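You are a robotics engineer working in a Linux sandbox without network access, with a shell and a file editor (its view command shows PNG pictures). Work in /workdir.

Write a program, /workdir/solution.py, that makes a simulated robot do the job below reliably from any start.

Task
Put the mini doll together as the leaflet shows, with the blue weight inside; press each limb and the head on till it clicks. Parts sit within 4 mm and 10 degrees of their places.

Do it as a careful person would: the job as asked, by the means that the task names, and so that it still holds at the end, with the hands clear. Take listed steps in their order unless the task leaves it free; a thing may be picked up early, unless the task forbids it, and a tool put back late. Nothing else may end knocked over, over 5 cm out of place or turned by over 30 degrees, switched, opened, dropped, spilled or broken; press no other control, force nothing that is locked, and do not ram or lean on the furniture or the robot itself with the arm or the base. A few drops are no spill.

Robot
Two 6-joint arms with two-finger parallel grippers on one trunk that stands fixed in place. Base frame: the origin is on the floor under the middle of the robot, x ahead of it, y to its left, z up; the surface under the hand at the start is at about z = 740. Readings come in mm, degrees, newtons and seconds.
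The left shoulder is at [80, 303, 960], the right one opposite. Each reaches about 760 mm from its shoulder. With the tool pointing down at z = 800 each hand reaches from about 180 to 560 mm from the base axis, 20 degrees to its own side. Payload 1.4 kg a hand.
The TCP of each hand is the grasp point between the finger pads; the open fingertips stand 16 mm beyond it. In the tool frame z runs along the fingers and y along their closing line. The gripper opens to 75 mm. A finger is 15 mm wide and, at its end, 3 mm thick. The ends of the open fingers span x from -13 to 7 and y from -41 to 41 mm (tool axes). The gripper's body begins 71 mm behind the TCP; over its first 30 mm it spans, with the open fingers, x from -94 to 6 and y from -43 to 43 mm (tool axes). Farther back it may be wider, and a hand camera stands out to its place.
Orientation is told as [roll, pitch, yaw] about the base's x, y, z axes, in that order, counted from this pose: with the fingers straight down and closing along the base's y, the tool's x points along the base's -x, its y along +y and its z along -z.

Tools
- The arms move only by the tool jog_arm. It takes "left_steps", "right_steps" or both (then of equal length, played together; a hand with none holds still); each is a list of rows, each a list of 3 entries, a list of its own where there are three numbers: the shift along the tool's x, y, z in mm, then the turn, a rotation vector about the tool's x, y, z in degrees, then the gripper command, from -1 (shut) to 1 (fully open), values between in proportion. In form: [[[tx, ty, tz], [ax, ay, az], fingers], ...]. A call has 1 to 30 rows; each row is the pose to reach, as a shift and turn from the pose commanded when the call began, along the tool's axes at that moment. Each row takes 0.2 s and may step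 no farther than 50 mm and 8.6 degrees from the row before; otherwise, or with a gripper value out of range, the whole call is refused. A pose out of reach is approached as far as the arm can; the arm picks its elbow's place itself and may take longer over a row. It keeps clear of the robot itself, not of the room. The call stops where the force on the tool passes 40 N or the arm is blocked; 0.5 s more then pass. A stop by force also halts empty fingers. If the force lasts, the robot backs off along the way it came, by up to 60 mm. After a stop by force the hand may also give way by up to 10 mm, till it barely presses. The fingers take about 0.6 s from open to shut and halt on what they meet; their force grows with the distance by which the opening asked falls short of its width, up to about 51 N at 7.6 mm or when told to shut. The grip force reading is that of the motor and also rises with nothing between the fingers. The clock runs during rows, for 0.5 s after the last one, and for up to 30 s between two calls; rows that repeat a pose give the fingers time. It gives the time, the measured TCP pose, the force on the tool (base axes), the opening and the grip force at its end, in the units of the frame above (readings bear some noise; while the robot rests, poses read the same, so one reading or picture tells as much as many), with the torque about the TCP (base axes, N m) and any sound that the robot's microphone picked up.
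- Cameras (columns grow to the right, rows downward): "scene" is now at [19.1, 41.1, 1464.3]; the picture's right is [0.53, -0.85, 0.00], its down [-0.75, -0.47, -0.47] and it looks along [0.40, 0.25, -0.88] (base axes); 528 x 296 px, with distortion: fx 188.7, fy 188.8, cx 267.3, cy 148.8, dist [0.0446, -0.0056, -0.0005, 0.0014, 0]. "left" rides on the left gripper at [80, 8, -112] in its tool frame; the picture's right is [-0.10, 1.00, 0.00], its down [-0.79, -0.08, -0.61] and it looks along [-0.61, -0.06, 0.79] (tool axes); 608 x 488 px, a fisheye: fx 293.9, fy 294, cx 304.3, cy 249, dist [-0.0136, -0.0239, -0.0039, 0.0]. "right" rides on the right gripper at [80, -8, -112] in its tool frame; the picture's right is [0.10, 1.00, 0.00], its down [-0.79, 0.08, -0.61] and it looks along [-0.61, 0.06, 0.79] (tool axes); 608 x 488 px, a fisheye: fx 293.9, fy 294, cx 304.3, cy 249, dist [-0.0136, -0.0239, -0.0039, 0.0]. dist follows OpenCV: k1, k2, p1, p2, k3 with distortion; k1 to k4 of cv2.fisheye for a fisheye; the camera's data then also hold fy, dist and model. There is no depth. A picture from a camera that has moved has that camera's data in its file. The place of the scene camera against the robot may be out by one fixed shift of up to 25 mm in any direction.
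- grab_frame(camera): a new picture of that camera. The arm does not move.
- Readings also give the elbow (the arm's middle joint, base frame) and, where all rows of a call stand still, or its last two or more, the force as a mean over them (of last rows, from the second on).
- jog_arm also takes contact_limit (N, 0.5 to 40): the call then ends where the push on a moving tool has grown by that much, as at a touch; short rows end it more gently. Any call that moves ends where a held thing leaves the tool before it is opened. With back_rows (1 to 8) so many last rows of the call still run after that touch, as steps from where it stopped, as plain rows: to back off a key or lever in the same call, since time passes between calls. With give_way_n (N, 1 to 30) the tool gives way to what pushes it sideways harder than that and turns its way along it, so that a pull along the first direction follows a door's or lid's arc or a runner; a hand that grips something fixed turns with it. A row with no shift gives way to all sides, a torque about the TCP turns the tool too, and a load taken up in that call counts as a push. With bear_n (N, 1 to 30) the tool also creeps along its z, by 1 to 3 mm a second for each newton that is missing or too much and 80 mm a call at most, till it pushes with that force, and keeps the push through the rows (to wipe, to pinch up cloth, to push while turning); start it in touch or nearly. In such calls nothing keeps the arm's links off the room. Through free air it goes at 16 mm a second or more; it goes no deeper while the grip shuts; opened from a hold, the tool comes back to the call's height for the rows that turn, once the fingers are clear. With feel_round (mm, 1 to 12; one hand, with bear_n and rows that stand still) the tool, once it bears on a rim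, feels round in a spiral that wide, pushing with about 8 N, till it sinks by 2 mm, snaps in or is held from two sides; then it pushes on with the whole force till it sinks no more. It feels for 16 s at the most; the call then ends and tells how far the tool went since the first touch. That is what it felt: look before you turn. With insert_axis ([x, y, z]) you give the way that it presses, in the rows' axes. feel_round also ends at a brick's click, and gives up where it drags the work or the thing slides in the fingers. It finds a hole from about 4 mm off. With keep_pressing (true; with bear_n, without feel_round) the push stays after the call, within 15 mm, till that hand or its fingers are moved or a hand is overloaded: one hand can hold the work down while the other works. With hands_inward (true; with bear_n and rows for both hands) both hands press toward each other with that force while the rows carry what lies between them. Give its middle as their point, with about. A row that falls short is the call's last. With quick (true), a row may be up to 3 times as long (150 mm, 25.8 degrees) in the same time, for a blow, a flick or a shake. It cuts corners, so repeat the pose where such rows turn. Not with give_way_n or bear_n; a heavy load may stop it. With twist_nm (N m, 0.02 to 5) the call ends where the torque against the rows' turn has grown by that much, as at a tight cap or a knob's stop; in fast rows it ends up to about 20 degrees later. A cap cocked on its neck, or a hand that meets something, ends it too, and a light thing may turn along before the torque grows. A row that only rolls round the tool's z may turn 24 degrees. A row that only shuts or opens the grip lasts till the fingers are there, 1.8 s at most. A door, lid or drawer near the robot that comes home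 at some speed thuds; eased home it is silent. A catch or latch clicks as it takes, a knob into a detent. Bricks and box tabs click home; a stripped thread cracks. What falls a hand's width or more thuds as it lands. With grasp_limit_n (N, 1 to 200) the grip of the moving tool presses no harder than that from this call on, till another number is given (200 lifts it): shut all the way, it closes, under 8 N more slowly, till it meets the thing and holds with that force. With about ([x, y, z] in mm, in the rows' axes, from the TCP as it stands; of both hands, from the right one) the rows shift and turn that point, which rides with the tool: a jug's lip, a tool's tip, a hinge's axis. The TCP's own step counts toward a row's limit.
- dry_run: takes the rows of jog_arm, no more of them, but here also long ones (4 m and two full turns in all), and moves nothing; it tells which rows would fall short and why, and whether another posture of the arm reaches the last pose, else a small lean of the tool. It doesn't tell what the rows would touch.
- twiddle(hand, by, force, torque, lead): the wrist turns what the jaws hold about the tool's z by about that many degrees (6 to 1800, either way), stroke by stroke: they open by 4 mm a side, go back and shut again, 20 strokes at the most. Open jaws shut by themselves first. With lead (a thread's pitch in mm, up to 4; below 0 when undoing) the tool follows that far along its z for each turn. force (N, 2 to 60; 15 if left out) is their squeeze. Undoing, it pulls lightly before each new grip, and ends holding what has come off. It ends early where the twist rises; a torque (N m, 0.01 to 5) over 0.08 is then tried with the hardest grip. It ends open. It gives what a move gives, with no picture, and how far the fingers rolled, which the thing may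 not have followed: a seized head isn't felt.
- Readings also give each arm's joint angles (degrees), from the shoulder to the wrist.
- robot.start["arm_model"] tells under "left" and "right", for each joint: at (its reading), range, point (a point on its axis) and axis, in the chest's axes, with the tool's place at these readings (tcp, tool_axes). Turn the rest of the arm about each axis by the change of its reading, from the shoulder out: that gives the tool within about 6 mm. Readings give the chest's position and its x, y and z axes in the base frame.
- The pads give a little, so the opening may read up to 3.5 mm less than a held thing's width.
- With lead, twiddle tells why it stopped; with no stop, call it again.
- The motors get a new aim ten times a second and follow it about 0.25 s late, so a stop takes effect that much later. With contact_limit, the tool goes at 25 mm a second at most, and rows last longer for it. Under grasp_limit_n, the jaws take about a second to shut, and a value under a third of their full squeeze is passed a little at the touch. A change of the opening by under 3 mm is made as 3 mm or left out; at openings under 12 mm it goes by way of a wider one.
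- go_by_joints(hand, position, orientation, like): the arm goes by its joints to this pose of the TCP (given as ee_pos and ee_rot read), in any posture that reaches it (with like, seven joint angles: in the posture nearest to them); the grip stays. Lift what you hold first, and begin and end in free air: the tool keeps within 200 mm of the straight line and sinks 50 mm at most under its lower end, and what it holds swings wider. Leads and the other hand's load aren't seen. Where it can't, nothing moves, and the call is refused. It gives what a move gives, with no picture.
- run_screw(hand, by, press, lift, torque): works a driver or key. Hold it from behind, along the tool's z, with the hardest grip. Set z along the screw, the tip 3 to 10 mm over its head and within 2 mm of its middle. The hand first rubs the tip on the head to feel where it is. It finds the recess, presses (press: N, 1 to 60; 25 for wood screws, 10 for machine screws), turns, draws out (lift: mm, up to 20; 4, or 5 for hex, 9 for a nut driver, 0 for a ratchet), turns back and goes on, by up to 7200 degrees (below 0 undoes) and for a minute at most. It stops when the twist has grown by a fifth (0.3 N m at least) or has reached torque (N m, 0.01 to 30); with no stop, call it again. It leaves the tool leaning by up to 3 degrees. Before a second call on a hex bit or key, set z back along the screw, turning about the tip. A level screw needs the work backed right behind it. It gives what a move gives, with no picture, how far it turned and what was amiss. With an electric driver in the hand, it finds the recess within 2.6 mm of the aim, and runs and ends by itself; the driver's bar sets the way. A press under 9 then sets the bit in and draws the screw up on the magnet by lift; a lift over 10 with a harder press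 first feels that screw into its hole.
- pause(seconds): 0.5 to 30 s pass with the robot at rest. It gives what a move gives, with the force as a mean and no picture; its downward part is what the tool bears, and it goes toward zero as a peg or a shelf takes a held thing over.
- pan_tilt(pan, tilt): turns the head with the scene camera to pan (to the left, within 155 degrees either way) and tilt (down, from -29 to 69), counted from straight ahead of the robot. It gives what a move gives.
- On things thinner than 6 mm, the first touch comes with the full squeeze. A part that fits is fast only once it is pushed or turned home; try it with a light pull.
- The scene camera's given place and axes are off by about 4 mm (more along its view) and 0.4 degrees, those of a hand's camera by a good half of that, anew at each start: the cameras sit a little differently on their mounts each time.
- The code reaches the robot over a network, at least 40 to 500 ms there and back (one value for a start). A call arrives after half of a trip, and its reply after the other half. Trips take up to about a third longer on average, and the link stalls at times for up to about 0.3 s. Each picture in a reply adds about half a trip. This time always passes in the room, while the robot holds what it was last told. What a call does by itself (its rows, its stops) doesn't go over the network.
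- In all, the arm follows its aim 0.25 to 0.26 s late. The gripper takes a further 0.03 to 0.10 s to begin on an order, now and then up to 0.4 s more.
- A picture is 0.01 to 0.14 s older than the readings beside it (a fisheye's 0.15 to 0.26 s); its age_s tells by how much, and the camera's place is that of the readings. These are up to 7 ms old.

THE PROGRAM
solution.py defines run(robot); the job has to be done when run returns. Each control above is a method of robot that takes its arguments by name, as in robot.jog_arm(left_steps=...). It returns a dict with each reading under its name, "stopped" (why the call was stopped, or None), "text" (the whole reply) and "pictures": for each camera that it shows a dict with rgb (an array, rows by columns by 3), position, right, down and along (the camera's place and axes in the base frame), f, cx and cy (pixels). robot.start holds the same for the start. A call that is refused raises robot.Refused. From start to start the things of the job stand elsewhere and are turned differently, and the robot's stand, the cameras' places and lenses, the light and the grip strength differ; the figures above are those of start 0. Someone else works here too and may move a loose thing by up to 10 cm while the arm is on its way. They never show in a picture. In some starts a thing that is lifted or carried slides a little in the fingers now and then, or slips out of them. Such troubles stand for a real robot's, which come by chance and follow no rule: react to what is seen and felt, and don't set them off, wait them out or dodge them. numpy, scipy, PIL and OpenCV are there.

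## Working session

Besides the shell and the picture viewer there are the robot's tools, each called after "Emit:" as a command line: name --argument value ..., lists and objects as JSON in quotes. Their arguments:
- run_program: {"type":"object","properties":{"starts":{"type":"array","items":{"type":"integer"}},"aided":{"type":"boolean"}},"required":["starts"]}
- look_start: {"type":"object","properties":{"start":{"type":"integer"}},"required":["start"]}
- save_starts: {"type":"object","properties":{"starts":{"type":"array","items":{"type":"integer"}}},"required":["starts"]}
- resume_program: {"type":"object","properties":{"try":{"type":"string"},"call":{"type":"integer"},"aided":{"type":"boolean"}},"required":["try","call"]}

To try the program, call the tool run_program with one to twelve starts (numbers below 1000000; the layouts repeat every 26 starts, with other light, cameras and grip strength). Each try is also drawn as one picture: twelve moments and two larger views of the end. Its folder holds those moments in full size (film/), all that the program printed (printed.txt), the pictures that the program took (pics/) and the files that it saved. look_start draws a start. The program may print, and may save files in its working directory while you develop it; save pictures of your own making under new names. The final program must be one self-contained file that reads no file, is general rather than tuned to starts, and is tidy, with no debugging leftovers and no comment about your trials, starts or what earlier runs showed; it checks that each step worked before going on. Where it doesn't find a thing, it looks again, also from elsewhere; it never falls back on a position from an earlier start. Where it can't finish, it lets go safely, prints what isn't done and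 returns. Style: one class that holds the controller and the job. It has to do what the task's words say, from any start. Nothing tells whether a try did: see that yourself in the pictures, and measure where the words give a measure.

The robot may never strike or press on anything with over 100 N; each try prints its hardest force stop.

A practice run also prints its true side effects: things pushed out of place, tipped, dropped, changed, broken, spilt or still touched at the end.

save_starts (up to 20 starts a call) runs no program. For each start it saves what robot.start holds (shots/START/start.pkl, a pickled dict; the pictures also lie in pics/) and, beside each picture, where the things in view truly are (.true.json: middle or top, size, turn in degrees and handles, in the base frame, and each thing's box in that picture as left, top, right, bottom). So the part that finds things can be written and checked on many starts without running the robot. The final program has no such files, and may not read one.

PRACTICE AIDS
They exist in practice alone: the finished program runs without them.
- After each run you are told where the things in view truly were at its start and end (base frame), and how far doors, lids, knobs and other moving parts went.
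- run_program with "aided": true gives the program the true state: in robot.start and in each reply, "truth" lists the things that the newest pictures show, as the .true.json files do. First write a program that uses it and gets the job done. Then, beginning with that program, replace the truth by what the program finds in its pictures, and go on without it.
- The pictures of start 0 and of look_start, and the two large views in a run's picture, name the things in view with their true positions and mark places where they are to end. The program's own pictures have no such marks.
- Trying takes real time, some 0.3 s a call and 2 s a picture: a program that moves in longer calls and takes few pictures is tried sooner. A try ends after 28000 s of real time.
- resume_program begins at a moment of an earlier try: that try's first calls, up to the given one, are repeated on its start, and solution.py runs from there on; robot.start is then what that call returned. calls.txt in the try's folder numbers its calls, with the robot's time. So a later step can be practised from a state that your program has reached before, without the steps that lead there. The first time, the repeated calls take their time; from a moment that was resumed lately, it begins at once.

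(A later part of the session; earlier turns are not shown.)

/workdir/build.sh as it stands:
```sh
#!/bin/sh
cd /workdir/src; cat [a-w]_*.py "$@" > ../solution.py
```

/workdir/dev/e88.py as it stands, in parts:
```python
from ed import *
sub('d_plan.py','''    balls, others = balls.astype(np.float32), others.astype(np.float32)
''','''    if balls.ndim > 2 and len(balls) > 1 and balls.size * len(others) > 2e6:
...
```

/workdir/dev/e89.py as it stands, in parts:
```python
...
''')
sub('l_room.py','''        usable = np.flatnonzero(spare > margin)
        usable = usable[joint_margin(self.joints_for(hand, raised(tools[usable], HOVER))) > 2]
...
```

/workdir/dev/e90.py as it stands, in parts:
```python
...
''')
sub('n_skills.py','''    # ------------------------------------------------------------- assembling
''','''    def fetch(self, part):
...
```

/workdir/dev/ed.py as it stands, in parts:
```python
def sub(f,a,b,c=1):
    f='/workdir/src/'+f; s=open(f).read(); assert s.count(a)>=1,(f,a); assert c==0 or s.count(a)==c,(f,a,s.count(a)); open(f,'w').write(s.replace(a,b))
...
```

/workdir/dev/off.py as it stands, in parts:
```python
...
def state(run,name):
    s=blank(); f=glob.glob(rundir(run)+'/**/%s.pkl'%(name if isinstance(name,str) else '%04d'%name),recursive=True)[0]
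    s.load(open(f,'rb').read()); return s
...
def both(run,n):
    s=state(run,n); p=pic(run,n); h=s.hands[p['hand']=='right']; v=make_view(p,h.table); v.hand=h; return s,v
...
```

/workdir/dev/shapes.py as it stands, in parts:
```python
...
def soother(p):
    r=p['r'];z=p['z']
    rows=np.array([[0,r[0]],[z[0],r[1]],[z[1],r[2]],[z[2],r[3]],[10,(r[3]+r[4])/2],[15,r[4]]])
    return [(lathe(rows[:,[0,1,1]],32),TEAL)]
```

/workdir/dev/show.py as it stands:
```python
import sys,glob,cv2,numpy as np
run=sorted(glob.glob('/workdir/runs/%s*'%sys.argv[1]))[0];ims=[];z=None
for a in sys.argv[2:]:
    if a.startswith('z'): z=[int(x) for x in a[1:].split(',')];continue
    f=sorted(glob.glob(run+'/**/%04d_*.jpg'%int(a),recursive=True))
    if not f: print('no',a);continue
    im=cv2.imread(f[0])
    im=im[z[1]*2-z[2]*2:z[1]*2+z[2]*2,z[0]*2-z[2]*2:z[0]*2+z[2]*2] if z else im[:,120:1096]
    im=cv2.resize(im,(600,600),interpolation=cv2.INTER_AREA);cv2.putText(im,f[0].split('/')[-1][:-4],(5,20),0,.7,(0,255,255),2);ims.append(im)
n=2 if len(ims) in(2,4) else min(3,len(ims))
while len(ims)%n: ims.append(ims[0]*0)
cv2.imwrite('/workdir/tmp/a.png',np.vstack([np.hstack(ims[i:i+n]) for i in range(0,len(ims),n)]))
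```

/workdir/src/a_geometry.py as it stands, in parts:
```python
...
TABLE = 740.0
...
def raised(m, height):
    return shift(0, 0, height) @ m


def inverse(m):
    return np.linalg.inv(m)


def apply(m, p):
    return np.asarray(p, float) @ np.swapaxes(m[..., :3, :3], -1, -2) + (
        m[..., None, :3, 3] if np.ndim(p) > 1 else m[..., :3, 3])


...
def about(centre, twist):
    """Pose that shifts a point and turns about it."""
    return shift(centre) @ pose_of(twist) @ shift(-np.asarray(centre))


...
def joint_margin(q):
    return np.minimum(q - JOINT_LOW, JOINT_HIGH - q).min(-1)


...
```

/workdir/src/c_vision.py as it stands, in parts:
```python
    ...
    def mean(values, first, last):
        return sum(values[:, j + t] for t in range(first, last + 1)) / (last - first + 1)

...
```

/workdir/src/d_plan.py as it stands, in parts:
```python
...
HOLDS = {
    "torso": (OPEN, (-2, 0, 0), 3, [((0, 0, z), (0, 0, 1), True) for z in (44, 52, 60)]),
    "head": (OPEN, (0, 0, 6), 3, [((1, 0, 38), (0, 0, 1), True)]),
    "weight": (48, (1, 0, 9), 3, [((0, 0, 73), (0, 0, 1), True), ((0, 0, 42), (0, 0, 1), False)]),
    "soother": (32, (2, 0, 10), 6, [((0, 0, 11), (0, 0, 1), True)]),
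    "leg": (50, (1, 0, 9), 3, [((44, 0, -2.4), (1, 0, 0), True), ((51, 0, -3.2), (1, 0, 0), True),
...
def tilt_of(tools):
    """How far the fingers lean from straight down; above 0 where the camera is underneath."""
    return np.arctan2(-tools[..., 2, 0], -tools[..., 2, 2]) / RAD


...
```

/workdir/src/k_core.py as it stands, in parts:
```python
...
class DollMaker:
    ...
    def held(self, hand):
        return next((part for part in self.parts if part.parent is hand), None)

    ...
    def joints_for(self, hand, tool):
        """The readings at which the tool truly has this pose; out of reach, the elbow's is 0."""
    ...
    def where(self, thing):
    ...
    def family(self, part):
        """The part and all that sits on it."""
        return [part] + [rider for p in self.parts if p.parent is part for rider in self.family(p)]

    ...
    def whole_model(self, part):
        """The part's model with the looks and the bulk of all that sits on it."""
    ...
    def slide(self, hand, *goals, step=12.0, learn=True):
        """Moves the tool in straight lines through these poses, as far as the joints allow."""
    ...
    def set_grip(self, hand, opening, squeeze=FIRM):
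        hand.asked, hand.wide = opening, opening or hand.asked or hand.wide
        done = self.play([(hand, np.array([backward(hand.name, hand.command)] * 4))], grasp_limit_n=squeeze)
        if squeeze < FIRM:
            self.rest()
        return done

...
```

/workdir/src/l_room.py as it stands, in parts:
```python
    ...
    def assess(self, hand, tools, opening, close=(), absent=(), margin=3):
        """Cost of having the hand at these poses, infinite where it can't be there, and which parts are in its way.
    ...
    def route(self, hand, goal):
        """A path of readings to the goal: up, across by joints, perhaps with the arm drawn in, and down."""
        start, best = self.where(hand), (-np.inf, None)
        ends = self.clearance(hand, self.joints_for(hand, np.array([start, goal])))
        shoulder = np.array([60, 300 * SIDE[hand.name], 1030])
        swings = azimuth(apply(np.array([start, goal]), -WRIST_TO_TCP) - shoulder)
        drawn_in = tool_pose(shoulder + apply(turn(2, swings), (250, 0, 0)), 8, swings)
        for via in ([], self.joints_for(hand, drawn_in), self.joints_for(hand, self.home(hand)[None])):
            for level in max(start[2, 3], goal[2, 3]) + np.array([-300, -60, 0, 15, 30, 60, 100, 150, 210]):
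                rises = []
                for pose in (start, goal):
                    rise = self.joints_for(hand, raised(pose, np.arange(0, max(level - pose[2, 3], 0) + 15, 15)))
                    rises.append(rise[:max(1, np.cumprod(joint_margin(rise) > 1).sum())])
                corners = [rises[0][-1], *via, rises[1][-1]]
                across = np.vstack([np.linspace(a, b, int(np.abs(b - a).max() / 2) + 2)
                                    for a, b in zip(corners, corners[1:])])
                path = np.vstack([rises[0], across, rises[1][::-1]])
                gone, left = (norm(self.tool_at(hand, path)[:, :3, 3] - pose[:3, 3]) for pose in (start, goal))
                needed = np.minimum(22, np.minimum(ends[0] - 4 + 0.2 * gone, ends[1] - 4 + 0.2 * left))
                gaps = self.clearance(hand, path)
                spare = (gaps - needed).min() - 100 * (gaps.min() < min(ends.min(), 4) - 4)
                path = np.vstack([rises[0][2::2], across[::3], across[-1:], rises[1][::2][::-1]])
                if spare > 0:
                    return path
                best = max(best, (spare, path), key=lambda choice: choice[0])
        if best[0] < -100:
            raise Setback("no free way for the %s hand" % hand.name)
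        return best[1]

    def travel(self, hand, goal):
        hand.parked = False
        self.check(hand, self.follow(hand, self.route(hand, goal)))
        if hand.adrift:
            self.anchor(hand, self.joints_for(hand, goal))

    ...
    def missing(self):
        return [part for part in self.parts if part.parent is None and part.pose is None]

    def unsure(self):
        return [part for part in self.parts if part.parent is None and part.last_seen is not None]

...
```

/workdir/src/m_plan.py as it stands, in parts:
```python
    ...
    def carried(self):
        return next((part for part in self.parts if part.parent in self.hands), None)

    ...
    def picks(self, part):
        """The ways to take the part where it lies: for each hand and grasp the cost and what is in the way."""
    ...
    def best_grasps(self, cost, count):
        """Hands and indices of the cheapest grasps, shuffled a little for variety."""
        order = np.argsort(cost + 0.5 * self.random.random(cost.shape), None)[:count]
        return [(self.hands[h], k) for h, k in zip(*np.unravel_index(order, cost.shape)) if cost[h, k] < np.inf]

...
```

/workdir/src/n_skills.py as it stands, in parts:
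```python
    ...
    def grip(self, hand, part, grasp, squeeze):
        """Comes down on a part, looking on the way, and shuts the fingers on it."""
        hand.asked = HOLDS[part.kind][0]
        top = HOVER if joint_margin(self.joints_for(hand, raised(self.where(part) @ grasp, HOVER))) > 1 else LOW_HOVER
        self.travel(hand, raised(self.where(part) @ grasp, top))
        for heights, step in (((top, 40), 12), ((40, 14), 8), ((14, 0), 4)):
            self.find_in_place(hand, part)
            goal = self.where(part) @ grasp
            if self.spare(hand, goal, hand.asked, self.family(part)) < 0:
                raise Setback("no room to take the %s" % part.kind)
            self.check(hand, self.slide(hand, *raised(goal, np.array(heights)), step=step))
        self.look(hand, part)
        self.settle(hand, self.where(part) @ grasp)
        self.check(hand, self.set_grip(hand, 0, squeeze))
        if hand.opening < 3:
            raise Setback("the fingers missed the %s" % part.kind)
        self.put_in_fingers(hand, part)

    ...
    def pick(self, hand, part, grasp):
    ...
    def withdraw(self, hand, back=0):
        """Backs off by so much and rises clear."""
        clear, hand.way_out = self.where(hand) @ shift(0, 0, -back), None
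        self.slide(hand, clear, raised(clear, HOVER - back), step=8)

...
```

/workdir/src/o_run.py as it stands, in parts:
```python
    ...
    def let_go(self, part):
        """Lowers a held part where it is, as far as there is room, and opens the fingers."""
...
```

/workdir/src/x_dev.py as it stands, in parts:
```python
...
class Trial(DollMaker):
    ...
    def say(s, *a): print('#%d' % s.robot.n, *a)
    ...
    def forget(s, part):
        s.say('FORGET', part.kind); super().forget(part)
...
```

View /workdir/tmp/b.png

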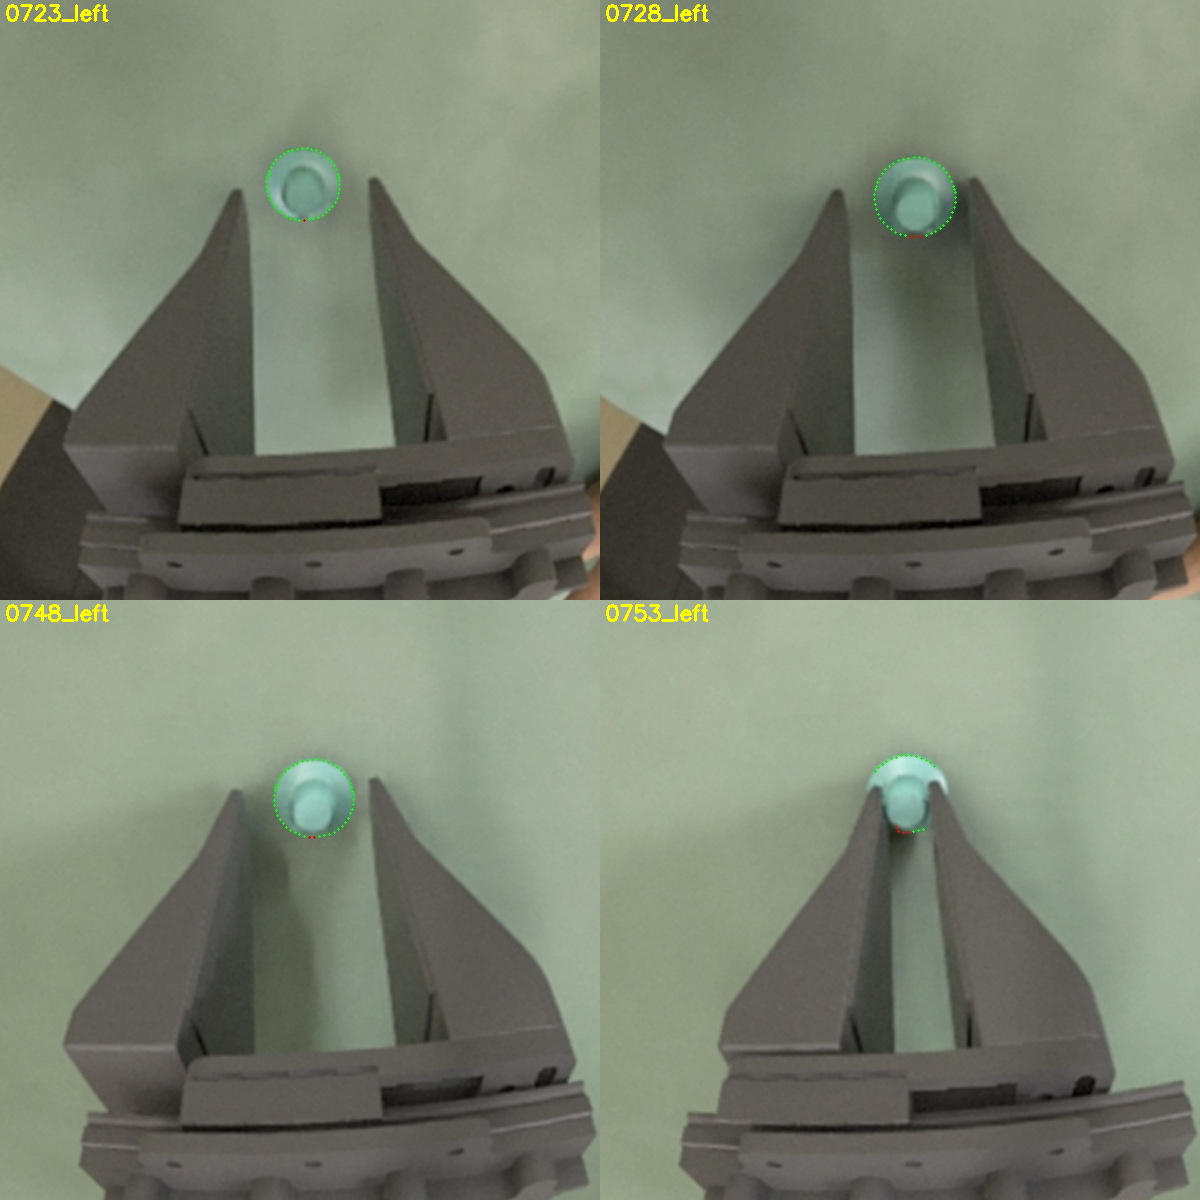

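```bash
cd /workdir/dev; export OMP_NUM_THREADS=1 OPENBLAS_NUM_THREADS=1; cat > /tmp/t.py <<'E'
import sys; sys.path.insert(0,'/workdir/dev')
from off import *
for run,a,b,c,h in (('069_start222',728,742,748,0),('069_start224',521,533,540,1)):
    for n in (a,c):
        s=state(run,n); hand=s.hands[h]; T=s.where(hand); P=s.where(s.soother)
        print(run,n,'knob in tool',apply(inverse(T)@P,(0,0,11)),'tilt',tilt_of(T),'offsets',hand.offsets, 'open',hand.opening)
        if n==a: T0=T;P0=P
    s=state(run,b); P=s.where(s.soother); print('moved in tool',T0[:3,:3].T@(P[:3,3]-P0[:3,3]))
E
python /tmp/t.py; grep -c "missed the soother" ../runs/06*/dbg/log.txt ../runs/05*/dbg/log.txt 2>/dev/null | grep -v ':0'; grep -h -A12 "PICK .* soother" ../runs/06[389]*/dbg/log.txt | grep -e picked -e missed | cut -c1-100 | head -70
```

```text
069_start222 728 knob in tool [2.6  1.55 7.79] tilt -15.932585442715489 offsets [ 0.08  0.12  0.28  0.95 -0.33  2.12] open 31.7
069_start222 748 knob in tool [0.98 1.03 9.75] tilt -15.900744791018134 offsets [ 0.07  0.11  0.29  0.93 -0.35  2.11] open 32.0
moved in tool [14.47  2.02  4.77]
069_start224 521 knob in tool [ 3.75 -1.56  9.31] tilt -23.585236514779716 offsets [ 0.71 -0.29  1.2   3.06  2.66 -0.49] open 32.2
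069_start224 540 knob in tool [0.49 3.43 8.14] tilt -16.111010828852525 offsets [ 0.71 -0.3   1.21  3.07  2.69 -0.5 ] open 31.8
moved in tool [13.96 -0.41  5.65]
../runs/069_start222/dbg/log.txt:1
../runs/069_start224/dbg/log.txt:1
#582 picked 10.8 [-0.12 -1.56 -0.35 -0.99 -0.06 -0.59]
#556 picked 11.2 [ 0.27 -0.29  1.12 -0.37 -0.37 -0.74]
#652 picked 11.0 [ 1.11 -6.   -0.42 -4.12 -0.45 -0.66]
#236 picked 11.3 [-0.09 -0.74 -0.44 -1.1   0.3  -0.02]
#636 picked 10.7 [ 1.11  0.12 -0.95 -0.43 -0.31 -0.09]
#611 picked 11.2 [ 1.65 -0.84  0.25 -0.01 -0.19  0.33]
#605 picked 11.2 [-0.58 -0.05  0.29 -0.23  0.96  0.23]
#700 picked 11.2 [ 0.94  0.01 -1.   -0.16 -0.49 -0.2 ]
#557 picked 19.8 [ 0.46 -0.1   1.29 -0.19 -0.1   0.85]
#583 picked 11.2 [-1.1   0.39  0.45  0.69 -0.38  0.3 ]
#664 picked 11.2 [ 0.06  1.2  -0.66  0.74 -0.92 -0.4 ]
#629 picked 11.2 [-0.12  1.22 -0.08  1.1   0.09  0.05]
#535 picked 11.0 [-0.99  0.82  0.14  0.62  1.26  0.82]
#647 picked 11.4 [ 0.93  0.41  0.67  0.3  -0.88  0.05]
#636 picked 11.5 [ 1.03  1.6   1.48  0.62 -0.78  0.65]
#713 picked 11.2 [-0.7  -0.84 -0.92 -0.5   0.69 -0.54]
#617 picked 11.2 [ 0.86  0.44 -0.03  0.42 -0.67 -0.46]
#583 picked 11.2 [ 0.58  0.59  0.26  0.5  -0.48 -0.19]
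#664 picked 10.8 [ 0.58  1.61 -1.37  3.69 -0.63 -0.16]
#677 picked 10.8 [ 0.  0. -0.  0.  0.  0.]
#712 picked 10.8 [-0.82  0.57 -0.1   0.44  0.39 -0.05]
#660 picked 11.0 [-1.31 -6.19  0.53 -6.04  1.07 -0.42]
#604 picked 11.1 [ 0.61  0.34 -0.63 -0.23  0.22 -0.4 ]
#699 picked 11.1 [ 0.51 -0.45 -2.63  0.19  0.23  1.45]
#671 picked 11.8 [ 1.23  0.25  0.72 -0.   -1.05  0.35]
#768 picked 10.7 [-1.78  2.59 -2.17  1.61  0.48  0.83]
#648 picked 11.2 [ 0.29  0.56  0.03 -0.14 -0.05 -0.14]
#641 picked 11.2 [ 0.83 -1.61 -0.83  0.32 -2.04  0.1 ]
#559 picked 11.2 [ 0.06  0.33 -0.89  0.04  0.2   1.18]
#565 picked 11.3 [-1.15 -0.21 -0.87 -0.28  1.01 -0.39]
#576 picked 11.3 [ 1.87  1.75  0.79  0.59 -0.37  0.05]
#662 picked 11.2 [-0.06  1.46  0.44  0.94 -0.86  0.32]
#541 picked 11.3 [ 0.63  0.14 -0.57 -0.13 -0.37 -1.07]
#652 picked 11.2 [ 0.02 -0.38 -0.43  0.33  0.11 -0.35]
#522 picked 11.2 [ 0.14 -0.42 -1.47 -0.3  -0.   -0.46]
#629 picked 19.8 [ 0.83  0.81  3.31  0.58 -1.41  0.71]
#722 picked 11.3 [ 0.22 -3.1  -1.95 -4.48  0.14 -0.02]
#637 picked 11.2 [-0.26 -0.05 -2.61  0.22 -0.03  0.18]
Setback: the fingers missed the soother
#754 picked 11.4 [ 0.3   0.24 -1.59 -0.29 -1.75  0.08]
#618 picked 11.5 [ 1.06  1.56 -1.94  0.89  1.82  0.26]
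#700 picked 11.2 [ 1.17 -0.2  -0.05  0.13 -1.68  0.01]
Setback: the fingers missed the soother
#545 picked 11.1 [ 0.43 -1.52 -0.42 -1.78 -0.36  0.16]
#479 picked 10.8 [ 0.13 -0.24  1.58 -0.1   0.43  0.34]
#592 picked 11.2 [ 4.59 -0.71  1.28 -0.87 -5.72  0.33]
#703 picked 10.3 [ 4.7   4.78  1.98  0.65 -0.92  0.37]
#512 picked 11.2 [-0.69 -0.31  0.09  0.18  0.52 -0.02]
#692 picked 11.2 [ 1.01 -0.87 -0.53 -0.73 -0.89  0.17]
#504 picked 11.2 [ 2.21 -1.63 -0.8  -0.55 -0.48 -0.32]
#538 picked 11.1 [-0.72 -0.42 -2.94 -1.02  1.39  0.17]
#623 picked 11.6 [ 1.11 -0.08  0.21 -0.15 -2.04 -0.34]
#605 picked 11.5 [ 1.02 -2.36  0.03  0.    0.59 -0.56]
#698 picked 11.5 [ 0.78 -2.45 -0.8  -1.75 -0.47 -0.69]
#625 picked 11.4 [-0.41  0.24 -1.48  0.    0.6  -0.48]
```

```bash
cd /workdir/dev; export OMP_NUM_THREADS=1 OPENBLAS_NUM_THREADS=1; cat > /tmp/t.py <<'E'
import sys; sys.path.insert(0,'/workdir/dev')
from off import *
import re
rows=[]
for d in sorted(glob.glob('/workdir/runs/06[3-9]_*')):
    try: L=open(d+'/dbg/log.txt').read().split('\n')
    except: continue
    for i,l in enumerate(L):
        if 'PICK' in l and 'soother' in l:
            looks=[]
            for m in L[i+1:i+14]:
                if ' look ' in m: looks.append(int(m.split()[0][1:]))
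                if 'picked' in m or 'Setback' in m: break
            if len(looks)<5 or 'picked' not in m: continue
            run=d.split('/')[-1]; h=int('right' in l.split()[2])
            out=[]
            for n in (looks[3],looks[-1]):
                s=state(run,n); hand=s.hands[h]; T=s.where(hand); P=s.where(s.soother); out.append(apply(inverse(T)@P,(0,0,11)))
            nxt=[int(x.split()[0][1:]) for x in L[i+len(looks)+1:i+len(looks)+8] if ' look ' in x]
            s=state(run,nxt[1]) if len(nxt)>1 else None
            later=apply(s.soother.pose,(0,0,11)) if s and s.soother.parent in s.hands else None
            print(run,m.split()[2],*out,later,'tilt %.0f'%tilt_of(T))
E
python /tmp/t.py
```

```text
063_start208 10.8 [ 3.28 -0.68  9.5 ] [ 1.58  0.   10.3 ] [ 2.81 -0.17 11.33] tilt -24
063_start209 11.2 [ 3.06  1.33 10.6 ] [ 2.82 -0.09 10.82] [ 2.19  0.04 11.18] tilt 39
063_start209 11.0 [ 3.79 -1.19  9.53] [ 1.34  0.   10.56] [ 6.24  0.26 13.01] tilt -24
063_start210 11.3 [ 2.22 -0.66 10.65] [ 3.1   0.02 11.58] [ 2.04 -0.16 12.51] tilt 24
063_start210 10.7 [ 2.14 -1.12  9.06] [ 0.45  0.04 10.31] [ 0.26 -0.09 10.93] tilt -25
063_start212 11.2 [ 1.96  1.61 11.6 ] [ 1.88  0.08 12.67] [ 1.22 -0.39 14.06] tilt 40
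063_start213 11.2 [ 3.77 -1.18 13.06] [ 4.54  0.   11.25] [ 3.1   0.08 11.65] tilt 33
063_start213 11.2 [ 3.45 -1.18 11.55] [ 2.43  0.07 12.01] [ 1.6   0.11 12.56] tilt -24
063_start214 19.8 [ 2.06 -2.43  8.5 ] [ 2.06 -0.03  8.99] [ 1.83 -0.44  9.48] tilt -24
063_start215 11.2 [ 3.33 -1.27 12.48] [ 3.66  0.02 10.4 ] [ 2.97  0.6  11.26] tilt 32
063_start215 11.2 [ 2.89 -0.11  8.91] [ 1.38 -0.   10.57] [ 2.24  0.39 11.63] tilt -25
063_start216 11.2 [2.16 0.56 9.21] [ 0.02 -0.02  9.03] [ 2.5   0.51 11.02] tilt -25
063_start217 11.0 [ 2.87  0.66 13.06] [ 4.15  0.07 13.72] [ 3.38 -0.25 13.83] tilt 53
063_start217 11.4 [1.06 0.14 8.44] [ 2.1  -0.05  9.47] [ 2.78  0.15 10.21] tilt -24
063_start218 11.5 [ 3.25  0.97 12.23] [ 2.09  0.03 11.28] [ 1.08 -0.11 11.68] tilt 31
063_start218 11.2 [1.43 0.03 9.34] [ 1.38 -0.05 11.66] [ 0.65 -0.51 11.08] tilt -16
063_start219 11.2 [ 1.82 -0.36  9.13] [ 1.86 -0.02 10.05] [ 0.69 -0.23 10.21] tilt -24
068_start1001 11.2 [ 6.29  1.78 10.11] [ 3.44 -0.04 11.53] [ 2.68  0.43 11.73] tilt 48
068_start1001 10.8 [ 1.48  0.44 10.14] [ 0.79 -0.01 10.89] [ 2.2   0.47 11.62] tilt -24
068_start1001 10.8 [ 2.55 -2.66  7.82] [ 1.69  0.05 10.63] [ 0.72 -0.58 10.21] tilt -18
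068_start1020 11.0 [ 2.72 -1.54  8.02] [ 1.4   0.03 10.68] [ 6.12 -0.27 12.87] tilt -24
068_start1027 11.1 [ 4.36  1.1  11.04] [ 3.07 -0.07 12.18] [ 3.45 -0.14 12.27] tilt 48
068_start1027 11.1 [2.18 1.02 8.49] [ 0.78 -0.06 12.3 ] [-0.05  0.33 12.38] tilt -25
068_start1038 11.8 [ 2.71  1.38 12.53] [ 3.3   0.02 12.17] [ 1.77  0.01 11.91] tilt 39
068_start1038 10.7 [1.85 2.8  7.74] [ 1.7   0.04 12.19] [ 3.46  0.41 13.64] tilt -24
068_start1043 11.2 [ 2.35  0.96 10.32] [ 2.5  -0.05 10.37] [ 2.15  0.09 10.85] tilt -24
068_start1044 11.2 [ 2.13  1.57 11.17] [ 5.07 -0.03 11.67] [ 3.19 -0.28 14.16] tilt 40
068_start1058 11.2 [2.59 0.91 9.52] [ 1.18 -0.03 11.  ] [ 1.56 -0.34 11.1 ] tilt -24
068_start1070 11.3 [ 0.61  0.46 11.53] [ 4.07 -0.04 11.12] [ 3.89 -0.12 11.34] tilt 44
068_start1073 11.3 [ 0.44 -0.85 10.37] [ 1.77  0.   11.87] [ 0.68  0.6  12.22] tilt 31
068_start1073 11.2 [3.75 0.39 9.14] [ 2.77  0.01 10.03] [ 3.16  0.44 10.26] tilt -16
068_start1077 11.3 [ 1.26 -0.98  9.16] [ 1.31  0.03 10.51] [ 0.78 -0.27 10.81] tilt -24
068_start211 11.2 [ 2.44 -1.64  8.83] [ 2.96  0.09 10.97] [ 1.72  0.05 10.9 ] tilt -24
069_start220 11.2 [ 1.6  -0.75  8.69] [ 1.92  0.03 11.43] [ 1.57  0.19 11.66] tilt -24
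069_start221 19.8 [ 6.45  1.05 11.04] [ 0.75  0.01 10.07] [0.64 0.35 9.68] tilt 47
069_start221 11.3 [ 1.46  0.62 10.58] [ 1.71  0.06 12.  ] [ 2.7  -0.32 13.38] tilt -23
069_start222 11.2 [ 0.46 -0.51 11.9 ] [ 6.79  0.05 12.63] [ 4.69  0.08 13.9 ] tilt 40
069_start222 11.4 [0.98 1.03 9.75] [ 0.91  0.   11.16] [ 0.91  0.   11.16] tilt -15
069_start223 11.5 [-1.77 -1.28  9.76] [ 4.83  0.05 12.4 ] [ 2.87  0.96 14.38] tilt 40
069_start223 11.2 [2.38 0.06 9.77] [ 2.42 -0.03 10.36] [ 2.2   0.65 10.68] tilt -15
069_start224 11.1 [0.49 3.43 8.14] [ 0.9  -0.04 11.17] [ 0.9  -0.04 11.17] tilt -17
069_start225 10.8 [11.94 -0.26 15.57] [ 1.34 -0.   13.39] [ 0.85 -0.29 13.19] tilt 51
069_start225 11.2 [ 1.64  0.21 10.05] [ 1.4  -0.04  8.32] [ 5.15 -0.44 11.22] tilt -24
069_start226 10.3 [6.14 0.2  9.83] [2.25 0.04 9.4 ] [ 8.52 -0.15 11.61] tilt -25
069_start227 11.2 [ 3.74  0.72 11.23] [ 3.86  0.   10.85] [ 3.17  0.43 10.94] tilt 40
069_start227 11.2 [2.72 0.26 9.64] [0.39 0.05 9.76] [ 2.33  0.25 11.3 ] tilt -24
069_start228 11.2 [ 3.35 -3.16  8.63] [ 0.46  0.1  10.37] [ 3.84  0.28 12.34] tilt -25
069_start229 11.1 [ 3.15 -1.57 11.54] [ 6.07  0.08 13.4 ] [ 5.43  0.18 13.2 ] tilt 44
069_start229 11.6 [ 3.17  0.92 11.4 ] [ 1.5  -0.01 10.55] [ 2.01  0.07 11.24] tilt -15
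069_start230 11.5 [ 2.34  2.15 11.46] [ 1.25 -0.05 12.74] [ 1.27 -0.19 12.93] tilt 39
069_start230 11.5 [ 2.75 -3.46 10.02] [ 1.96  0.05 11.66] [ 2.95 -0.17 12.38] tilt -23
069_start231 11.4 [ 3.86 -0.16  9.38] [ 0.21 -0.01 10.71] [ 0.8  -0.46 11.68] tilt -25
```

```bash
cd /workdir/dev; sed -n 150,185p ../runs/069_start226/dbg/log.txt | cut -c1-200; python show.py 069_start226 299 306 308 314
```

```text
#278 look left True torso:0.69/226/0 head:0.91/71/0 !weigh:0.60/24/0 leg:0.97/228/0 leg:0.94/270/1 lefta:0.89/67/0 right:0.96/184/0 sooth:0.92/37/0
#282 look right True torso:0.86/515/0 leg:0.92/92/0 leg:0.70/382/3 lefta:0.86/223/0 right:0.93/54/0 sooth:0.92/155/0
#283 done leg [ 0.91 -0.    0.29  0.81  0.16  0.31]
#283 PICK left left arm at [618.88  94.88 751.55   4.91   1.93 -72.54] tilt 44
#288 look left True torso:0.83/539/6 weigh:0.95/68/0 lefta:0.92/246/0
#291 look left True torso:0.91/578/1 weigh:0.95/67/0 lefta:0.91/245/0 sooth:0.90/146/0
#293 look left True torso:0.89/570/0 weigh:0.85/67/0 lefta:0.92/176/1 sooth:0.92/203/0
#295 look left True torso:0.86/492/1 weigh:0.97/42/0 lefta:0.86/132/0 sooth:0.93/162/0
#298 look left False torso:0.78/470/1 weigh:0.96/37/0 !lefta:0.22/98/0 sooth:0.87/158/2
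#299 look left True torso:0.80/478/0 weigh:0.98/37/0 lefta:0.90/141/5 sooth:0.88/158/0
#303 picked 16.5 [ -7.12 -12.65   3.97  -0.97   0.09  13.84]
#303 PUT [ 635.02   -9.72  752.4     5.5    -5.31 -179.48]
#306 look left False !torso:0.10/438/0 !head:0.46/58/1 !weigh:0.08/46/0 !leg:0.21/96/1 !lefta:0.20/149/0
#307 look left False !torso:0.10/435/0 !head:0.45/58/1 !weigh:0.14/46/0 !leg:0.19/96/1 !lefta:0.50/115/3
#308 look left True !torso:0.09/439/0 !head:0.56/43/1 !weigh:0.15/46/0 !leg:0.18/96/1 lefta:0.74/94/1
Setback: no room to set the left arm down
#308 RECOVER [('prepare', 2494), ('prepare', 2004), ('restage', 1915), ('move', 1857), ('put_down', 2489), ('put_down', 2086)]
#311 PICK left left arm at [ 585.59   37.99  761.26    5.23  -30.9  -168.76] tilt 41
#311 picked 16.1 [0. 0. 0. 0. 0. 0.]
#311 PUT [ 510.09  -42.75  757.55   19.74   15.12 -152.93]
#315 look left True !head:0.88/15/1 lefta:0.89/129/0 sooth:0.86/111/3
#318 look left True lefta:0.91/124/0 sooth:0.96/111/0
#325 look left True lefta:0.88/156/5 sooth:0.92/125/0
#328 look left True head:1.00/89/0 lefta:0.89/241/1 sooth:0.95/88/1
#328 put [ -7.9    0.95  -7.09   9.54 -13.14  -0.07]
#328 JOB left arm
#328 PICK right left arm at [ 518.83  -38.8   752.91    4.92   -1.65 -155.11] tilt 48
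#333 look right True torso:0.88/306/20 head:0.94/212/1 weigh:0.95/40/0 leg:0.86/169/0 leg:0.91/190/0 lefta:0.89/309/2 !right:0.69/21/0 sooth:0.91/61/0
#335 look right True torso:0.86/337/0 head:0.97/296/0 weigh:0.98/41/0 leg:0.92/128/0 leg:0.88/179/0 lefta:0.89/343/2 sooth:0.91/54/0
#338 look right True torso:0.84/337/0 head:0.94/301/1 weigh:0.97/40/0 leg:0.80/103/0 leg:0.85/173/0 lefta:0.91/320/1 sooth:0.95/53/0
#341 look right True torso:0.80/315/0 head:0.90/271/0 !weigh:0.97/25/0 leg:0.77/95/0 leg:0.85/188/0 lefta:0.88/331/0
#346 look right True torso:0.79/305/4 head:0.94/276/3 !weigh:0.98/21/0 leg:0.77/91/0 leg:0.81/208/0 lefta:0.89/266/0 sooth:0.89/26/0
#347 picked 22.6 [-1.28 -0.35  0.61  0.26  0.79  0.69]
#350 look right True torso:0.92/313/3 leg:0.89/183/0 leg:0.93/236/0 lefta:0.91/220/0 right:0.87/38/0 sooth:0.87/98/0
#351 look right True torso:0.92/316/0 leg:0.89/183/0 leg:0.95/235/0 lefta:0.90/220/0 right:0.86/38/0 sooth:0.88/98/0
#355 look left True torso:0.80/312/0 head:0.98/108/0 weigh:0.96/42/0 lefta:0.93/130/0 right:0.97/142/0 sooth:0.92/42/0
no 314
```

View /workdir/tmp/a.png

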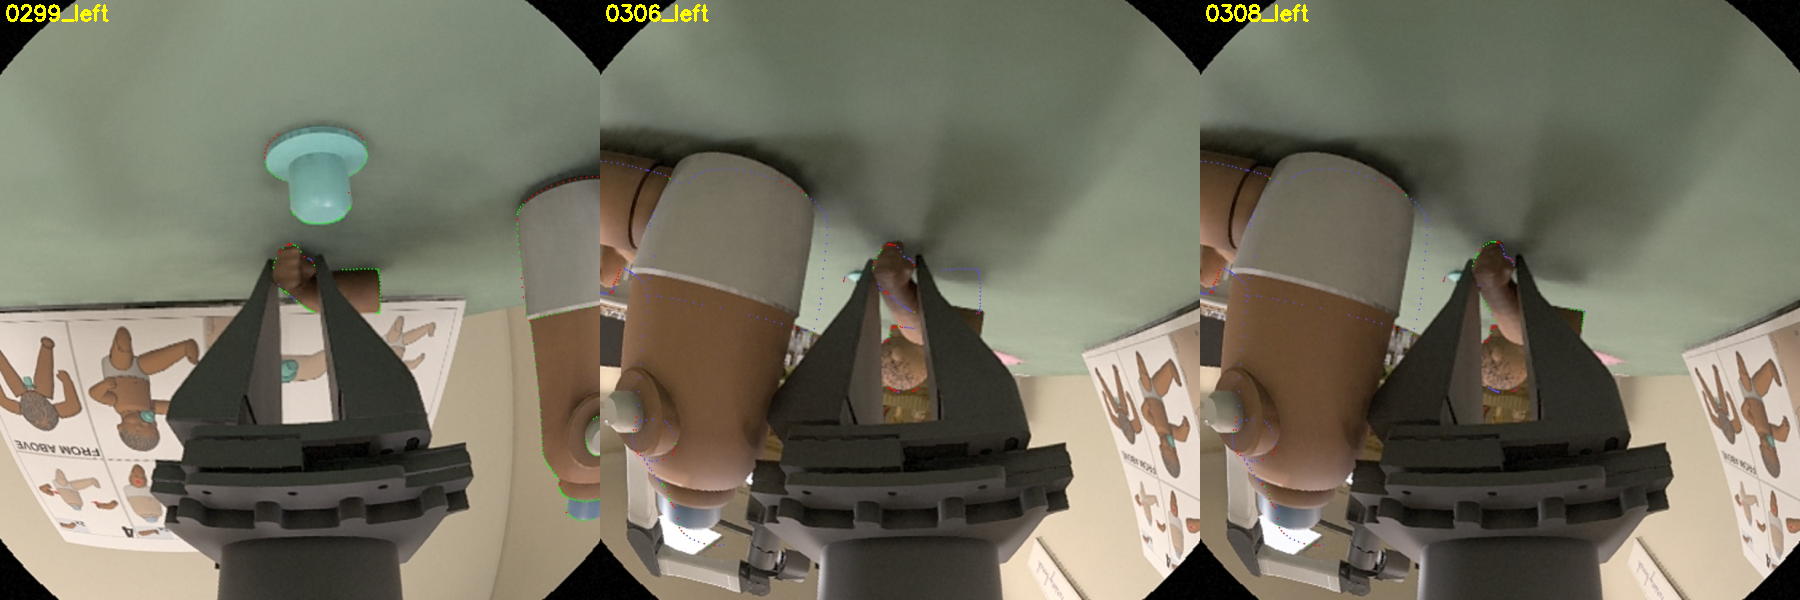

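```bash
cd /workdir/dev; export OMP_NUM_THREADS=1 OPENBLAS_NUM_THREADS=1; cat > /tmp/t.py <<'E'
import sys; sys.path.insert(0,'/workdir/dev')
from off import *
for run,n in (('069_start222',454),('069_start224',362)):
    s,v=both(run,n); h=v.hand; p=s.parts[5]
    print(h.q,joint_margin(h.q),h.offsets)
    for z in (10,5,0,-5,-20,-45,-85):
        q=s.joints_for(h,raised(s.where(h),z)); print(z,q,joint_margin(q))
E
python /tmp/t.py
```

```text
[ 22.87  67.32  36.11  51.81  44.32 -62.72] 3.107367649962832 [-0.2  -0.23  1.05  2.76  1.14  1.41]
10 [ 22.87  68.04   0.    54.84  44.32 -62.72] -33.0
5 [ 22.87  67.55  34.5   53.19  44.32 -62.72] 1.4992656347900706
0 [ 22.87  67.32  36.11  51.81  44.32 -62.72] 3.10808034698605
-5 [ 22.87  67.23  37.44  50.56  44.32 -62.72] 4.4403889757711
-20 [ 22.87  67.43  40.5   47.31  44.32 -62.72] 7.50125542859746
-45 [ 22.87  68.66  43.81  42.76  44.32 -62.72] 10.81426859062811
-85 [ 22.87  72.1   46.25  36.88  44.32 -62.72] 13.252143123787683
[ 17.52  67.59  36.34  58.91  41.4  -70.89] 3.3412808903974422 [ 0.66 -0.35  1.23  2.97  2.68 -0.44]
10 [ 17.51  68.34   0.    61.98  41.4  -70.89] -33.0
5 [ 17.52  67.81  34.73  60.29  41.4  -70.89] 1.7341964244839687
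0 [ 17.52  67.58  36.34  58.91  41.4  -70.89] 3.3436642444801095
-5 [ 17.52  67.5   37.66  57.68  41.4  -70.89] 4.660995458860604
-20 [ 17.52  67.74  40.65  54.45  41.4  -70.89] 7.654130186352475
-45 [ 17.52  69.04  43.84  49.95  41.4  -70.89] 10.843897066589207
-85 [ 17.52  72.59  46.08  44.17  41.4  -70.89] 13.082827733899073
```

```bash
cd /workdir; cat src/x_e.py src/x_s.py src/e12.py resume.sh; cat dev/ed.py; cat dev/fall.py | head -80
```

```text
class F(E):
    def engage(s, p):
        h = p.hand
        s.slide(h, s.aimed(p, 10), step=4); s.slide(h, s.aimed(p, 5), step=1.5, learn=False); s.watch(p); s.slide(h, s.aimed(p, 1.5), step=1.5, learn=False); s.watch(p, .5); s.tr('engaged')
    def pulse(s, *a):
        r = super().pulse(*a); s.tr('pulsed'); return r


def run(robot):
    s = F(robot); p = s.setup(); p.job.two_handed = True; s.tr('start'); h = p.hand
    s.slide(h, s.aimed(p, RUN_UP), step=4); s.set_grip(h, 0, 10); s.watch(p, 1.5); s.tr('back')
    s.hold(p); s.tr('held')
    s.press(p); s.tr('pressed')
    s.leave(p); s.tr('left'); s.review(); s.finish()


class E(Trial):
    def look(s, hand, *w, **k): return DollMaker.look(s, hand, *w, **k)
    def setup(s):
        part = s.soother; job = s.jobs[0]; pose = inverse(s.where(s.torso)) @ s.where(part)
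        seat = min(job.seats, key=lambda m: norm(twist_of(inverse(m) @ pose)[3:]))
        s.p = Record(hand=part.parent, part=part, job=job, seat=seat, holder=None, watchers=[s.other(part.parent), part.parent])
        s.h = s.p.hand; s.home0 = s.where(s.h); s.out = s.where(s.torso)[:3, :3] @ job.out
        return s.p
    def tr(s, what):
        s.robot.grab_frame(camera=s.h.name)
        T = {t['name'].split()[-1]: t for t in s.robot.truth}
        s.say(what, 'moved %.1f' % ((s.where(s.h)[:3, 3] - s.home0[:3, 3]) @ s.out), 'open %.1f' % s.h.opening, [(k, T[k]['centre'], T[k].get('tilt')) for k in ('torso', 'head', 'soother') if k in T], 'click' * s.clicked)
    def go(s, d, step=1.0):
        s.slide(s.h, shift(s.out * d) @ s.home0, step=step, learn=False)


def run(robot):
    s = Trial(robot); L, R = s.hands; torso = s.torso
    leg = [p for p in s.parts if p.parent is torso][0]
    def up(M, d): return shift(0, 0, d) @ M
    def jm(h, q):
        n = int(np.abs(q - h.q).max() / 6) + 1; s.follow(h, np.linspace(h.q, q, n + 1)[1:])
    def rel(): return twist_of(inverse(s.where(torso) @ HIP[-1]) @ s.where(leg))
    def slacken(k):
        for h in s.hands:
            i = np.arange(6, 12) + h.slot.start; s.covariance[i, i] += (k * SLACK) ** 2
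    def see(k=.7): slacken(k); a = rel(); s.look(L, torso, leg); s.look(R, torso, leg); s.say('read', a, 'seen', rel())
    s.slide(L, up(s.where(L), -6), learn=False); s.set_grip(L, OPEN); s.hand_over(torso, None); s.loosen(torso, 1, 2); s.put_on_table(torso); s.look(L, torso)
    s.slide(L, up(s.where(L) @ shift(0, 0, -70), 30)); s.look(L, torso)
    H = tool_pose((0, 0, 42), 55, -22.25 + 45); print(s.joints_for(L, s.where(torso) @ H))
    jm(L, s.joints_for(L, up(s.where(torso) @ H @ shift(0, 0, -80), 40))); s.slide(L, s.where(torso) @ H @ shift(0, 0, -55)); s.look(L, torso)
    s.slide(L, s.where(torso) @ H, step=8); s.look(L, torso); s.settle(L, s.where(torso) @ H, 1)
    s.set_grip(L, 0); s.loosen(torso, 1, 2); s.hand_over(torso, L); s.look(L, torso); s.say('holder', L.opening, twist_of(s.where(torso)))
    G = tool_pose((56, 0, 5.5), 50, 180); s.look(R, leg)
    s.slide(R, up(s.where(leg) @ G, 30)); s.look(R, leg); s.slide(R, s.where(leg) @ G, step=6); s.look(R, leg); s.settle(R, s.where(leg) @ G, 1)
    s.set_grip(R, 0); s.hand_over(leg, R); s.loosen(leg, 1, 2); see(); s.dump('in')
    seat = s.where(torso) @ HIP[-1]; ax = -seat[:3, 0]; pt = seat[:3, 3]; base = s.where(torso)[:3, 3]
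    qL = L.q.copy(); cL = backward('left', L.command); cR = backward('right', R.command); qR = R.q.copy(); f0 = 0
    def push(fs): return s.play([(R, np.array([cR + s.loaded(R, qR, ax * x, pt) - qR - R.bias for x in fs])), (L, np.array([cL + s.loaded(L, qL, -ax * x * .7, pt) + s.loaded(L, qL, -UP * .7 * x, base) - 2 * (qL + L.bias) for x in fs]))])
    def pulse(f): return push(np.r_[np.linspace(f0, f, 7)[1:], f, f, np.linspace(f, f0, 7)[1:], f0])
    for f in (4, 7, 9, 11, 13, 15, 17, 19, 21, 24, 27):
        if f < 10: ok = push(np.r_[np.linspace(f0, f, 5)[1:], f]); f0 = f
        else: ok = pulse(f)
        click = 'click' in s.sounds
        s.say('f', f, R.force, L.force, 'dqL', L.q - qL, 'dqR', R.q - qR); s.loosen(leg, .3, .5); s.loosen(torso, .3, .5); see()
        if not ok or click: break
    if ok: push(np.linspace(f0, 0, 10))
    see(2)
    s.set_grip(R, 45); s.hand_over(leg, torso); s.loosen(leg, 1, 3); see()
    s.slide(R, shift(0, 0, 80) @ s.where(R)); see()
    s.slide(L, shift(0, 0, 30) @ s.where(L)); s.loosen(leg, 1, 3); see(); s.dump('end')
#!/bin/sh
# resume.sh RUN STATE files...
r=$(ls -d runs/$1* | head -1); f=$(find $r -name "$2.pkl" | head -1); shift; shift
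python3 -c "import base64,zlib;print('\nimport base64,zlib\nBLOB=zlib.decompress(base64.b64decode(%r))'%base64.b64encode(zlib.compress(open('$f','rb').read())).decode())" > src/z_blob.py
./build.sh x_dev.py z_blob.py "$@"
def sub(f,a,b,c=1):
    f='/workdir/src/'+f; s=open(f).read(); assert s.count(a)>=1,(f,a); assert c==0 or s.count(a)==c,(f,a,s.count(a)); open(f,'w').write(s.replace(a,b))
def cut(f,a,b,new):
    """replace from the start of a up to (not including) b"""
    f='/workdir/src/'+f; s=open(f).read(); i=s.index(a); j=s.index(b,i+1) if b else len(s); open(f,'w').write(s[:i]+new+s[j:])
from fake import *
import fake
CASES={'weight':(2,turn(1,90)),'leg':(3,turn(0,90)),'leg45':(3,turn(0,45)),'arm':(5,turn(0,180)),'arm2':(5,turn(1,122)@turn(2,-8)),'arm3':(5,turn(1,58)@turn(2,-3)),'arm4':(5,turn(1,-90)@turn(2,-39)),'head':(1,turn(1,97)@turn(2,60)),'torso':(0,turn(1,-94)),'soother':(7,turn(1,113))}
class Fallen(Fake):
    def setup(s,n,seed=0):
        super().setup(n,seed); k,R=CASES[CASE[0]]; p=s.parts[k]; m=apply(p.pose,p.model.middle)
        P=turn(2,s.random.uniform(0,360)+n*50)@R; P=shift(*(m-apply(P,p.model.middle))[:2],TABLE-apply(P,p.model.hull)[:,2].min())@P; p.pose=P
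    def put_on_table(s,part):
        P=s.where(part); Q=P@inverse(REST[part.kind]); a=np.arccos(min(Q[2,2],1))/RAD
        if a>1: s.log[-1]+='(tip%d)'%a
        if a<SETTLES[part.kind]+1: part.pose=shift(P[0,3],P[1,3],TABLE)@turn(2,np.arctan2(Q[1,0]-Q[0,1],Q[0,0]+Q[1,1])/RAD)@REST[part.kind]
    def forget(s,part): pass
    def find_in_place(s,hand,part): pass
fake.Fake=Fallen; CASE=[None]
def j(a):
    CASE[0]=a[0]; import io,contextlib; f=io.StringIO()
    with contextlib.redirect_stdout(f): s=job(a[1])
    key={'arm':'larm','arm2':'larm','arm3':'larm','arm4':'larm','leg45':'leg'}.get(a[0],a[0]); print(a[0],f.getvalue().split('|')[0],*[l for l in s.log if key in l or 'SETB' in l],flush=True)
from multiprocessing import Pool
Pool(2).map(j,[(c,n) for c in sys.argv[1].split(',') for n in map(int,sys.argv[2:])],1)
```

```bash
cd /workdir/dev; cp -r ../src ../old/src_3014; sed -n 300,312p ../runs/069_start227/dbg/log.txt | cut -c1-200; grep -n "PICK left head" ../runs/069_start227/dbg/log.txt; cat > /tmp/e.py <<'E'
import sys; sys.path.insert(0,'/workdir/dev')
from ed import *
sub('d_plan.py','"soother": (32, (2, 0, 10), 6,','"soother": (32, (0.5, 0, 10), 6,')
sub('n_skills.py','(((top, 40), 12), ((40, 14), 8), ((14, 0), 4))','(((top - 10, 40), 12), ((40, 14), 8), ((14, 0), 4))')
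sub('l_room.py','''        """A path of readings to the goal: up, across by joints, perhaps with the arm drawn in, and down."""
        start, best = self.where(hand), (-np.inf, None)
''','''        """A path of readings to the goal: up, across by joints, perhaps with the arm drawn in, and down.

        A part is carried slowly.
        """
        start, best, pace = self.where(hand), (-np.inf, None), 1 if self.held(hand) else 3
''')
sub('l_room.py','across[::3], across[-1:]','across[::pace], across[-1:]')
E
python /tmp/e.py
cat > ../src/x_sab.py <<'E'


class Sab(Trial):
    """puts things wrong on purpose, then lets the program deal with it"""
    def claim(s):
        os.makedirs('/workdir/tmp/claim', exist_ok=True)
        for k in range(99):
            try: os.mkdir('/workdir/tmp/claim/%d' % k); return k
            except FileExistsError: pass
    def dump_part(s, part, turned, height):
        """take the part, turn it in the air and let go"""
        g = s.picks(part); cost = g.cost + 50 * g.blocked.any(-1)
        middle = apply(s.where(part), s.whole_model(part).hull.mean(0)); hull = s.whole_model(part).hull
        for hand, k in s.best_grasps(cost, 200):
            tool = s.where(part) @ g.tools[k]
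            for sign in (1, -1):
                P = about(middle, np.r_[0, 0, 0, sign * turned * tool[:3, 1]]) @ s.where(part)
                P = raised(P, TABLE + height - apply(P, hull)[:, 2].min())
                c, b = s.assess(hand, (P @ g.tools[k])[None], HOLDS[part.kind][0], absent=s.family(part))
                if c[0] < 3 and not b.any():
                    s.say('SABOTAGE', part.kind, turned * sign, height); s.pick(hand, part, g.tools[k])
                    s.travel(hand, raised(P @ inverse(part.pose), 25)); s.slide(hand, P @ inverse(part.pose), step=4)
                    s.set_grip(hand, HOLDS[part.kind][0]); s.forget(part); s.withdraw(hand); return True
        s.say('NO SABOTAGE')
    def step(s):
        if not hasattr(s, 'case'): s.case = CASES[s.claim() % len(CASES)]; s.todo = True; s.say('CASE', s.case)
        if s.todo and s.shots and not s.missing() and not s.unsure() and not s.carried() and len(s.done) >= s.case[1]:
            if s.case[0] == 'letgo':
                g = s.picks(s.head); hand, k = s.best_grasps(g.cost + 50 * g.blocked.any(-1), 1)[0]; s.pick(hand, s.head, g.tools[k])
                s.todo = False; s.say('SABOTAGE let go'); s.let_go(s.head)
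            else:
                s.dump_part(s.parts[s.case[0]], *s.case[2:]); s.todo = False
        else: super().step()


CASES = [(7, 0, 85, 4), (7, 0, 80, 10), (0, 3, 70, 4), (0, 5, 70, 4), (0, 6, 65, 4), ('letgo', 0), (7, 5, 85, 4), (0, 1, 70, 4)]
Trial = Sab
E
rm -rf ../tmp/claim; cd ..; ./build.sh x_dev.py x_sab.py; python -c "import solution"
```

```text
#549 STOPPED stopped in row 6 (left hand): the held thing left the tool; the commanded pose is now the measured one
Setback: the left hand was stopped
#549 RECOVER [('assemble', 2502), ('assemble', 2252), ('travel', 1563), ('check', 1574)]
#555 FORGET head
#563 FORGET soother
#563 FOUND soother [ 498. -235.  740.    0.   -0.  -49.] merit 0.90
#563 FOUND head [ 387. -194.  776.   53.   84.  -17.] merit 0.85
#563 look left True torso:0.91/96/1 head:0.81/106/0 leg:0.96/144/0 leg:0.97/163/0 lefta:0.96/67/1 right:0.96/58/0 sooth:0.97/50/0
#568 FOUND head [ 383. -201.  768.   66.   61.   21.] merit 0.95
#568 look right True torso:0.84/16/0 head:0.98/311/2 leg:1.06/91/0 leg:0.85/98/0 lefta:0.88/30/0 right:0.87/65/0 sooth:0.98/79/0
#571 look right True head:0.97/334/4 sooth:0.96/70/0
#574 look right True torso:0.82/38/0 head:0.94/377/1 leg:1.07/94/0 leg:0.88/88/0 lefta:0.89/68/0 right:0.94/66/0 sooth:0.96/125/0
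#577 look right True sooth:0.95/123/0
293:#527 PICK left head at [ 442.22 -111.21  740.68   -0.54    0.37 -146.05] tilt 24
331:#622 PICK left head at [510.5  -53.14 740.04   0.16   0.03 134.35] tilt 32
```

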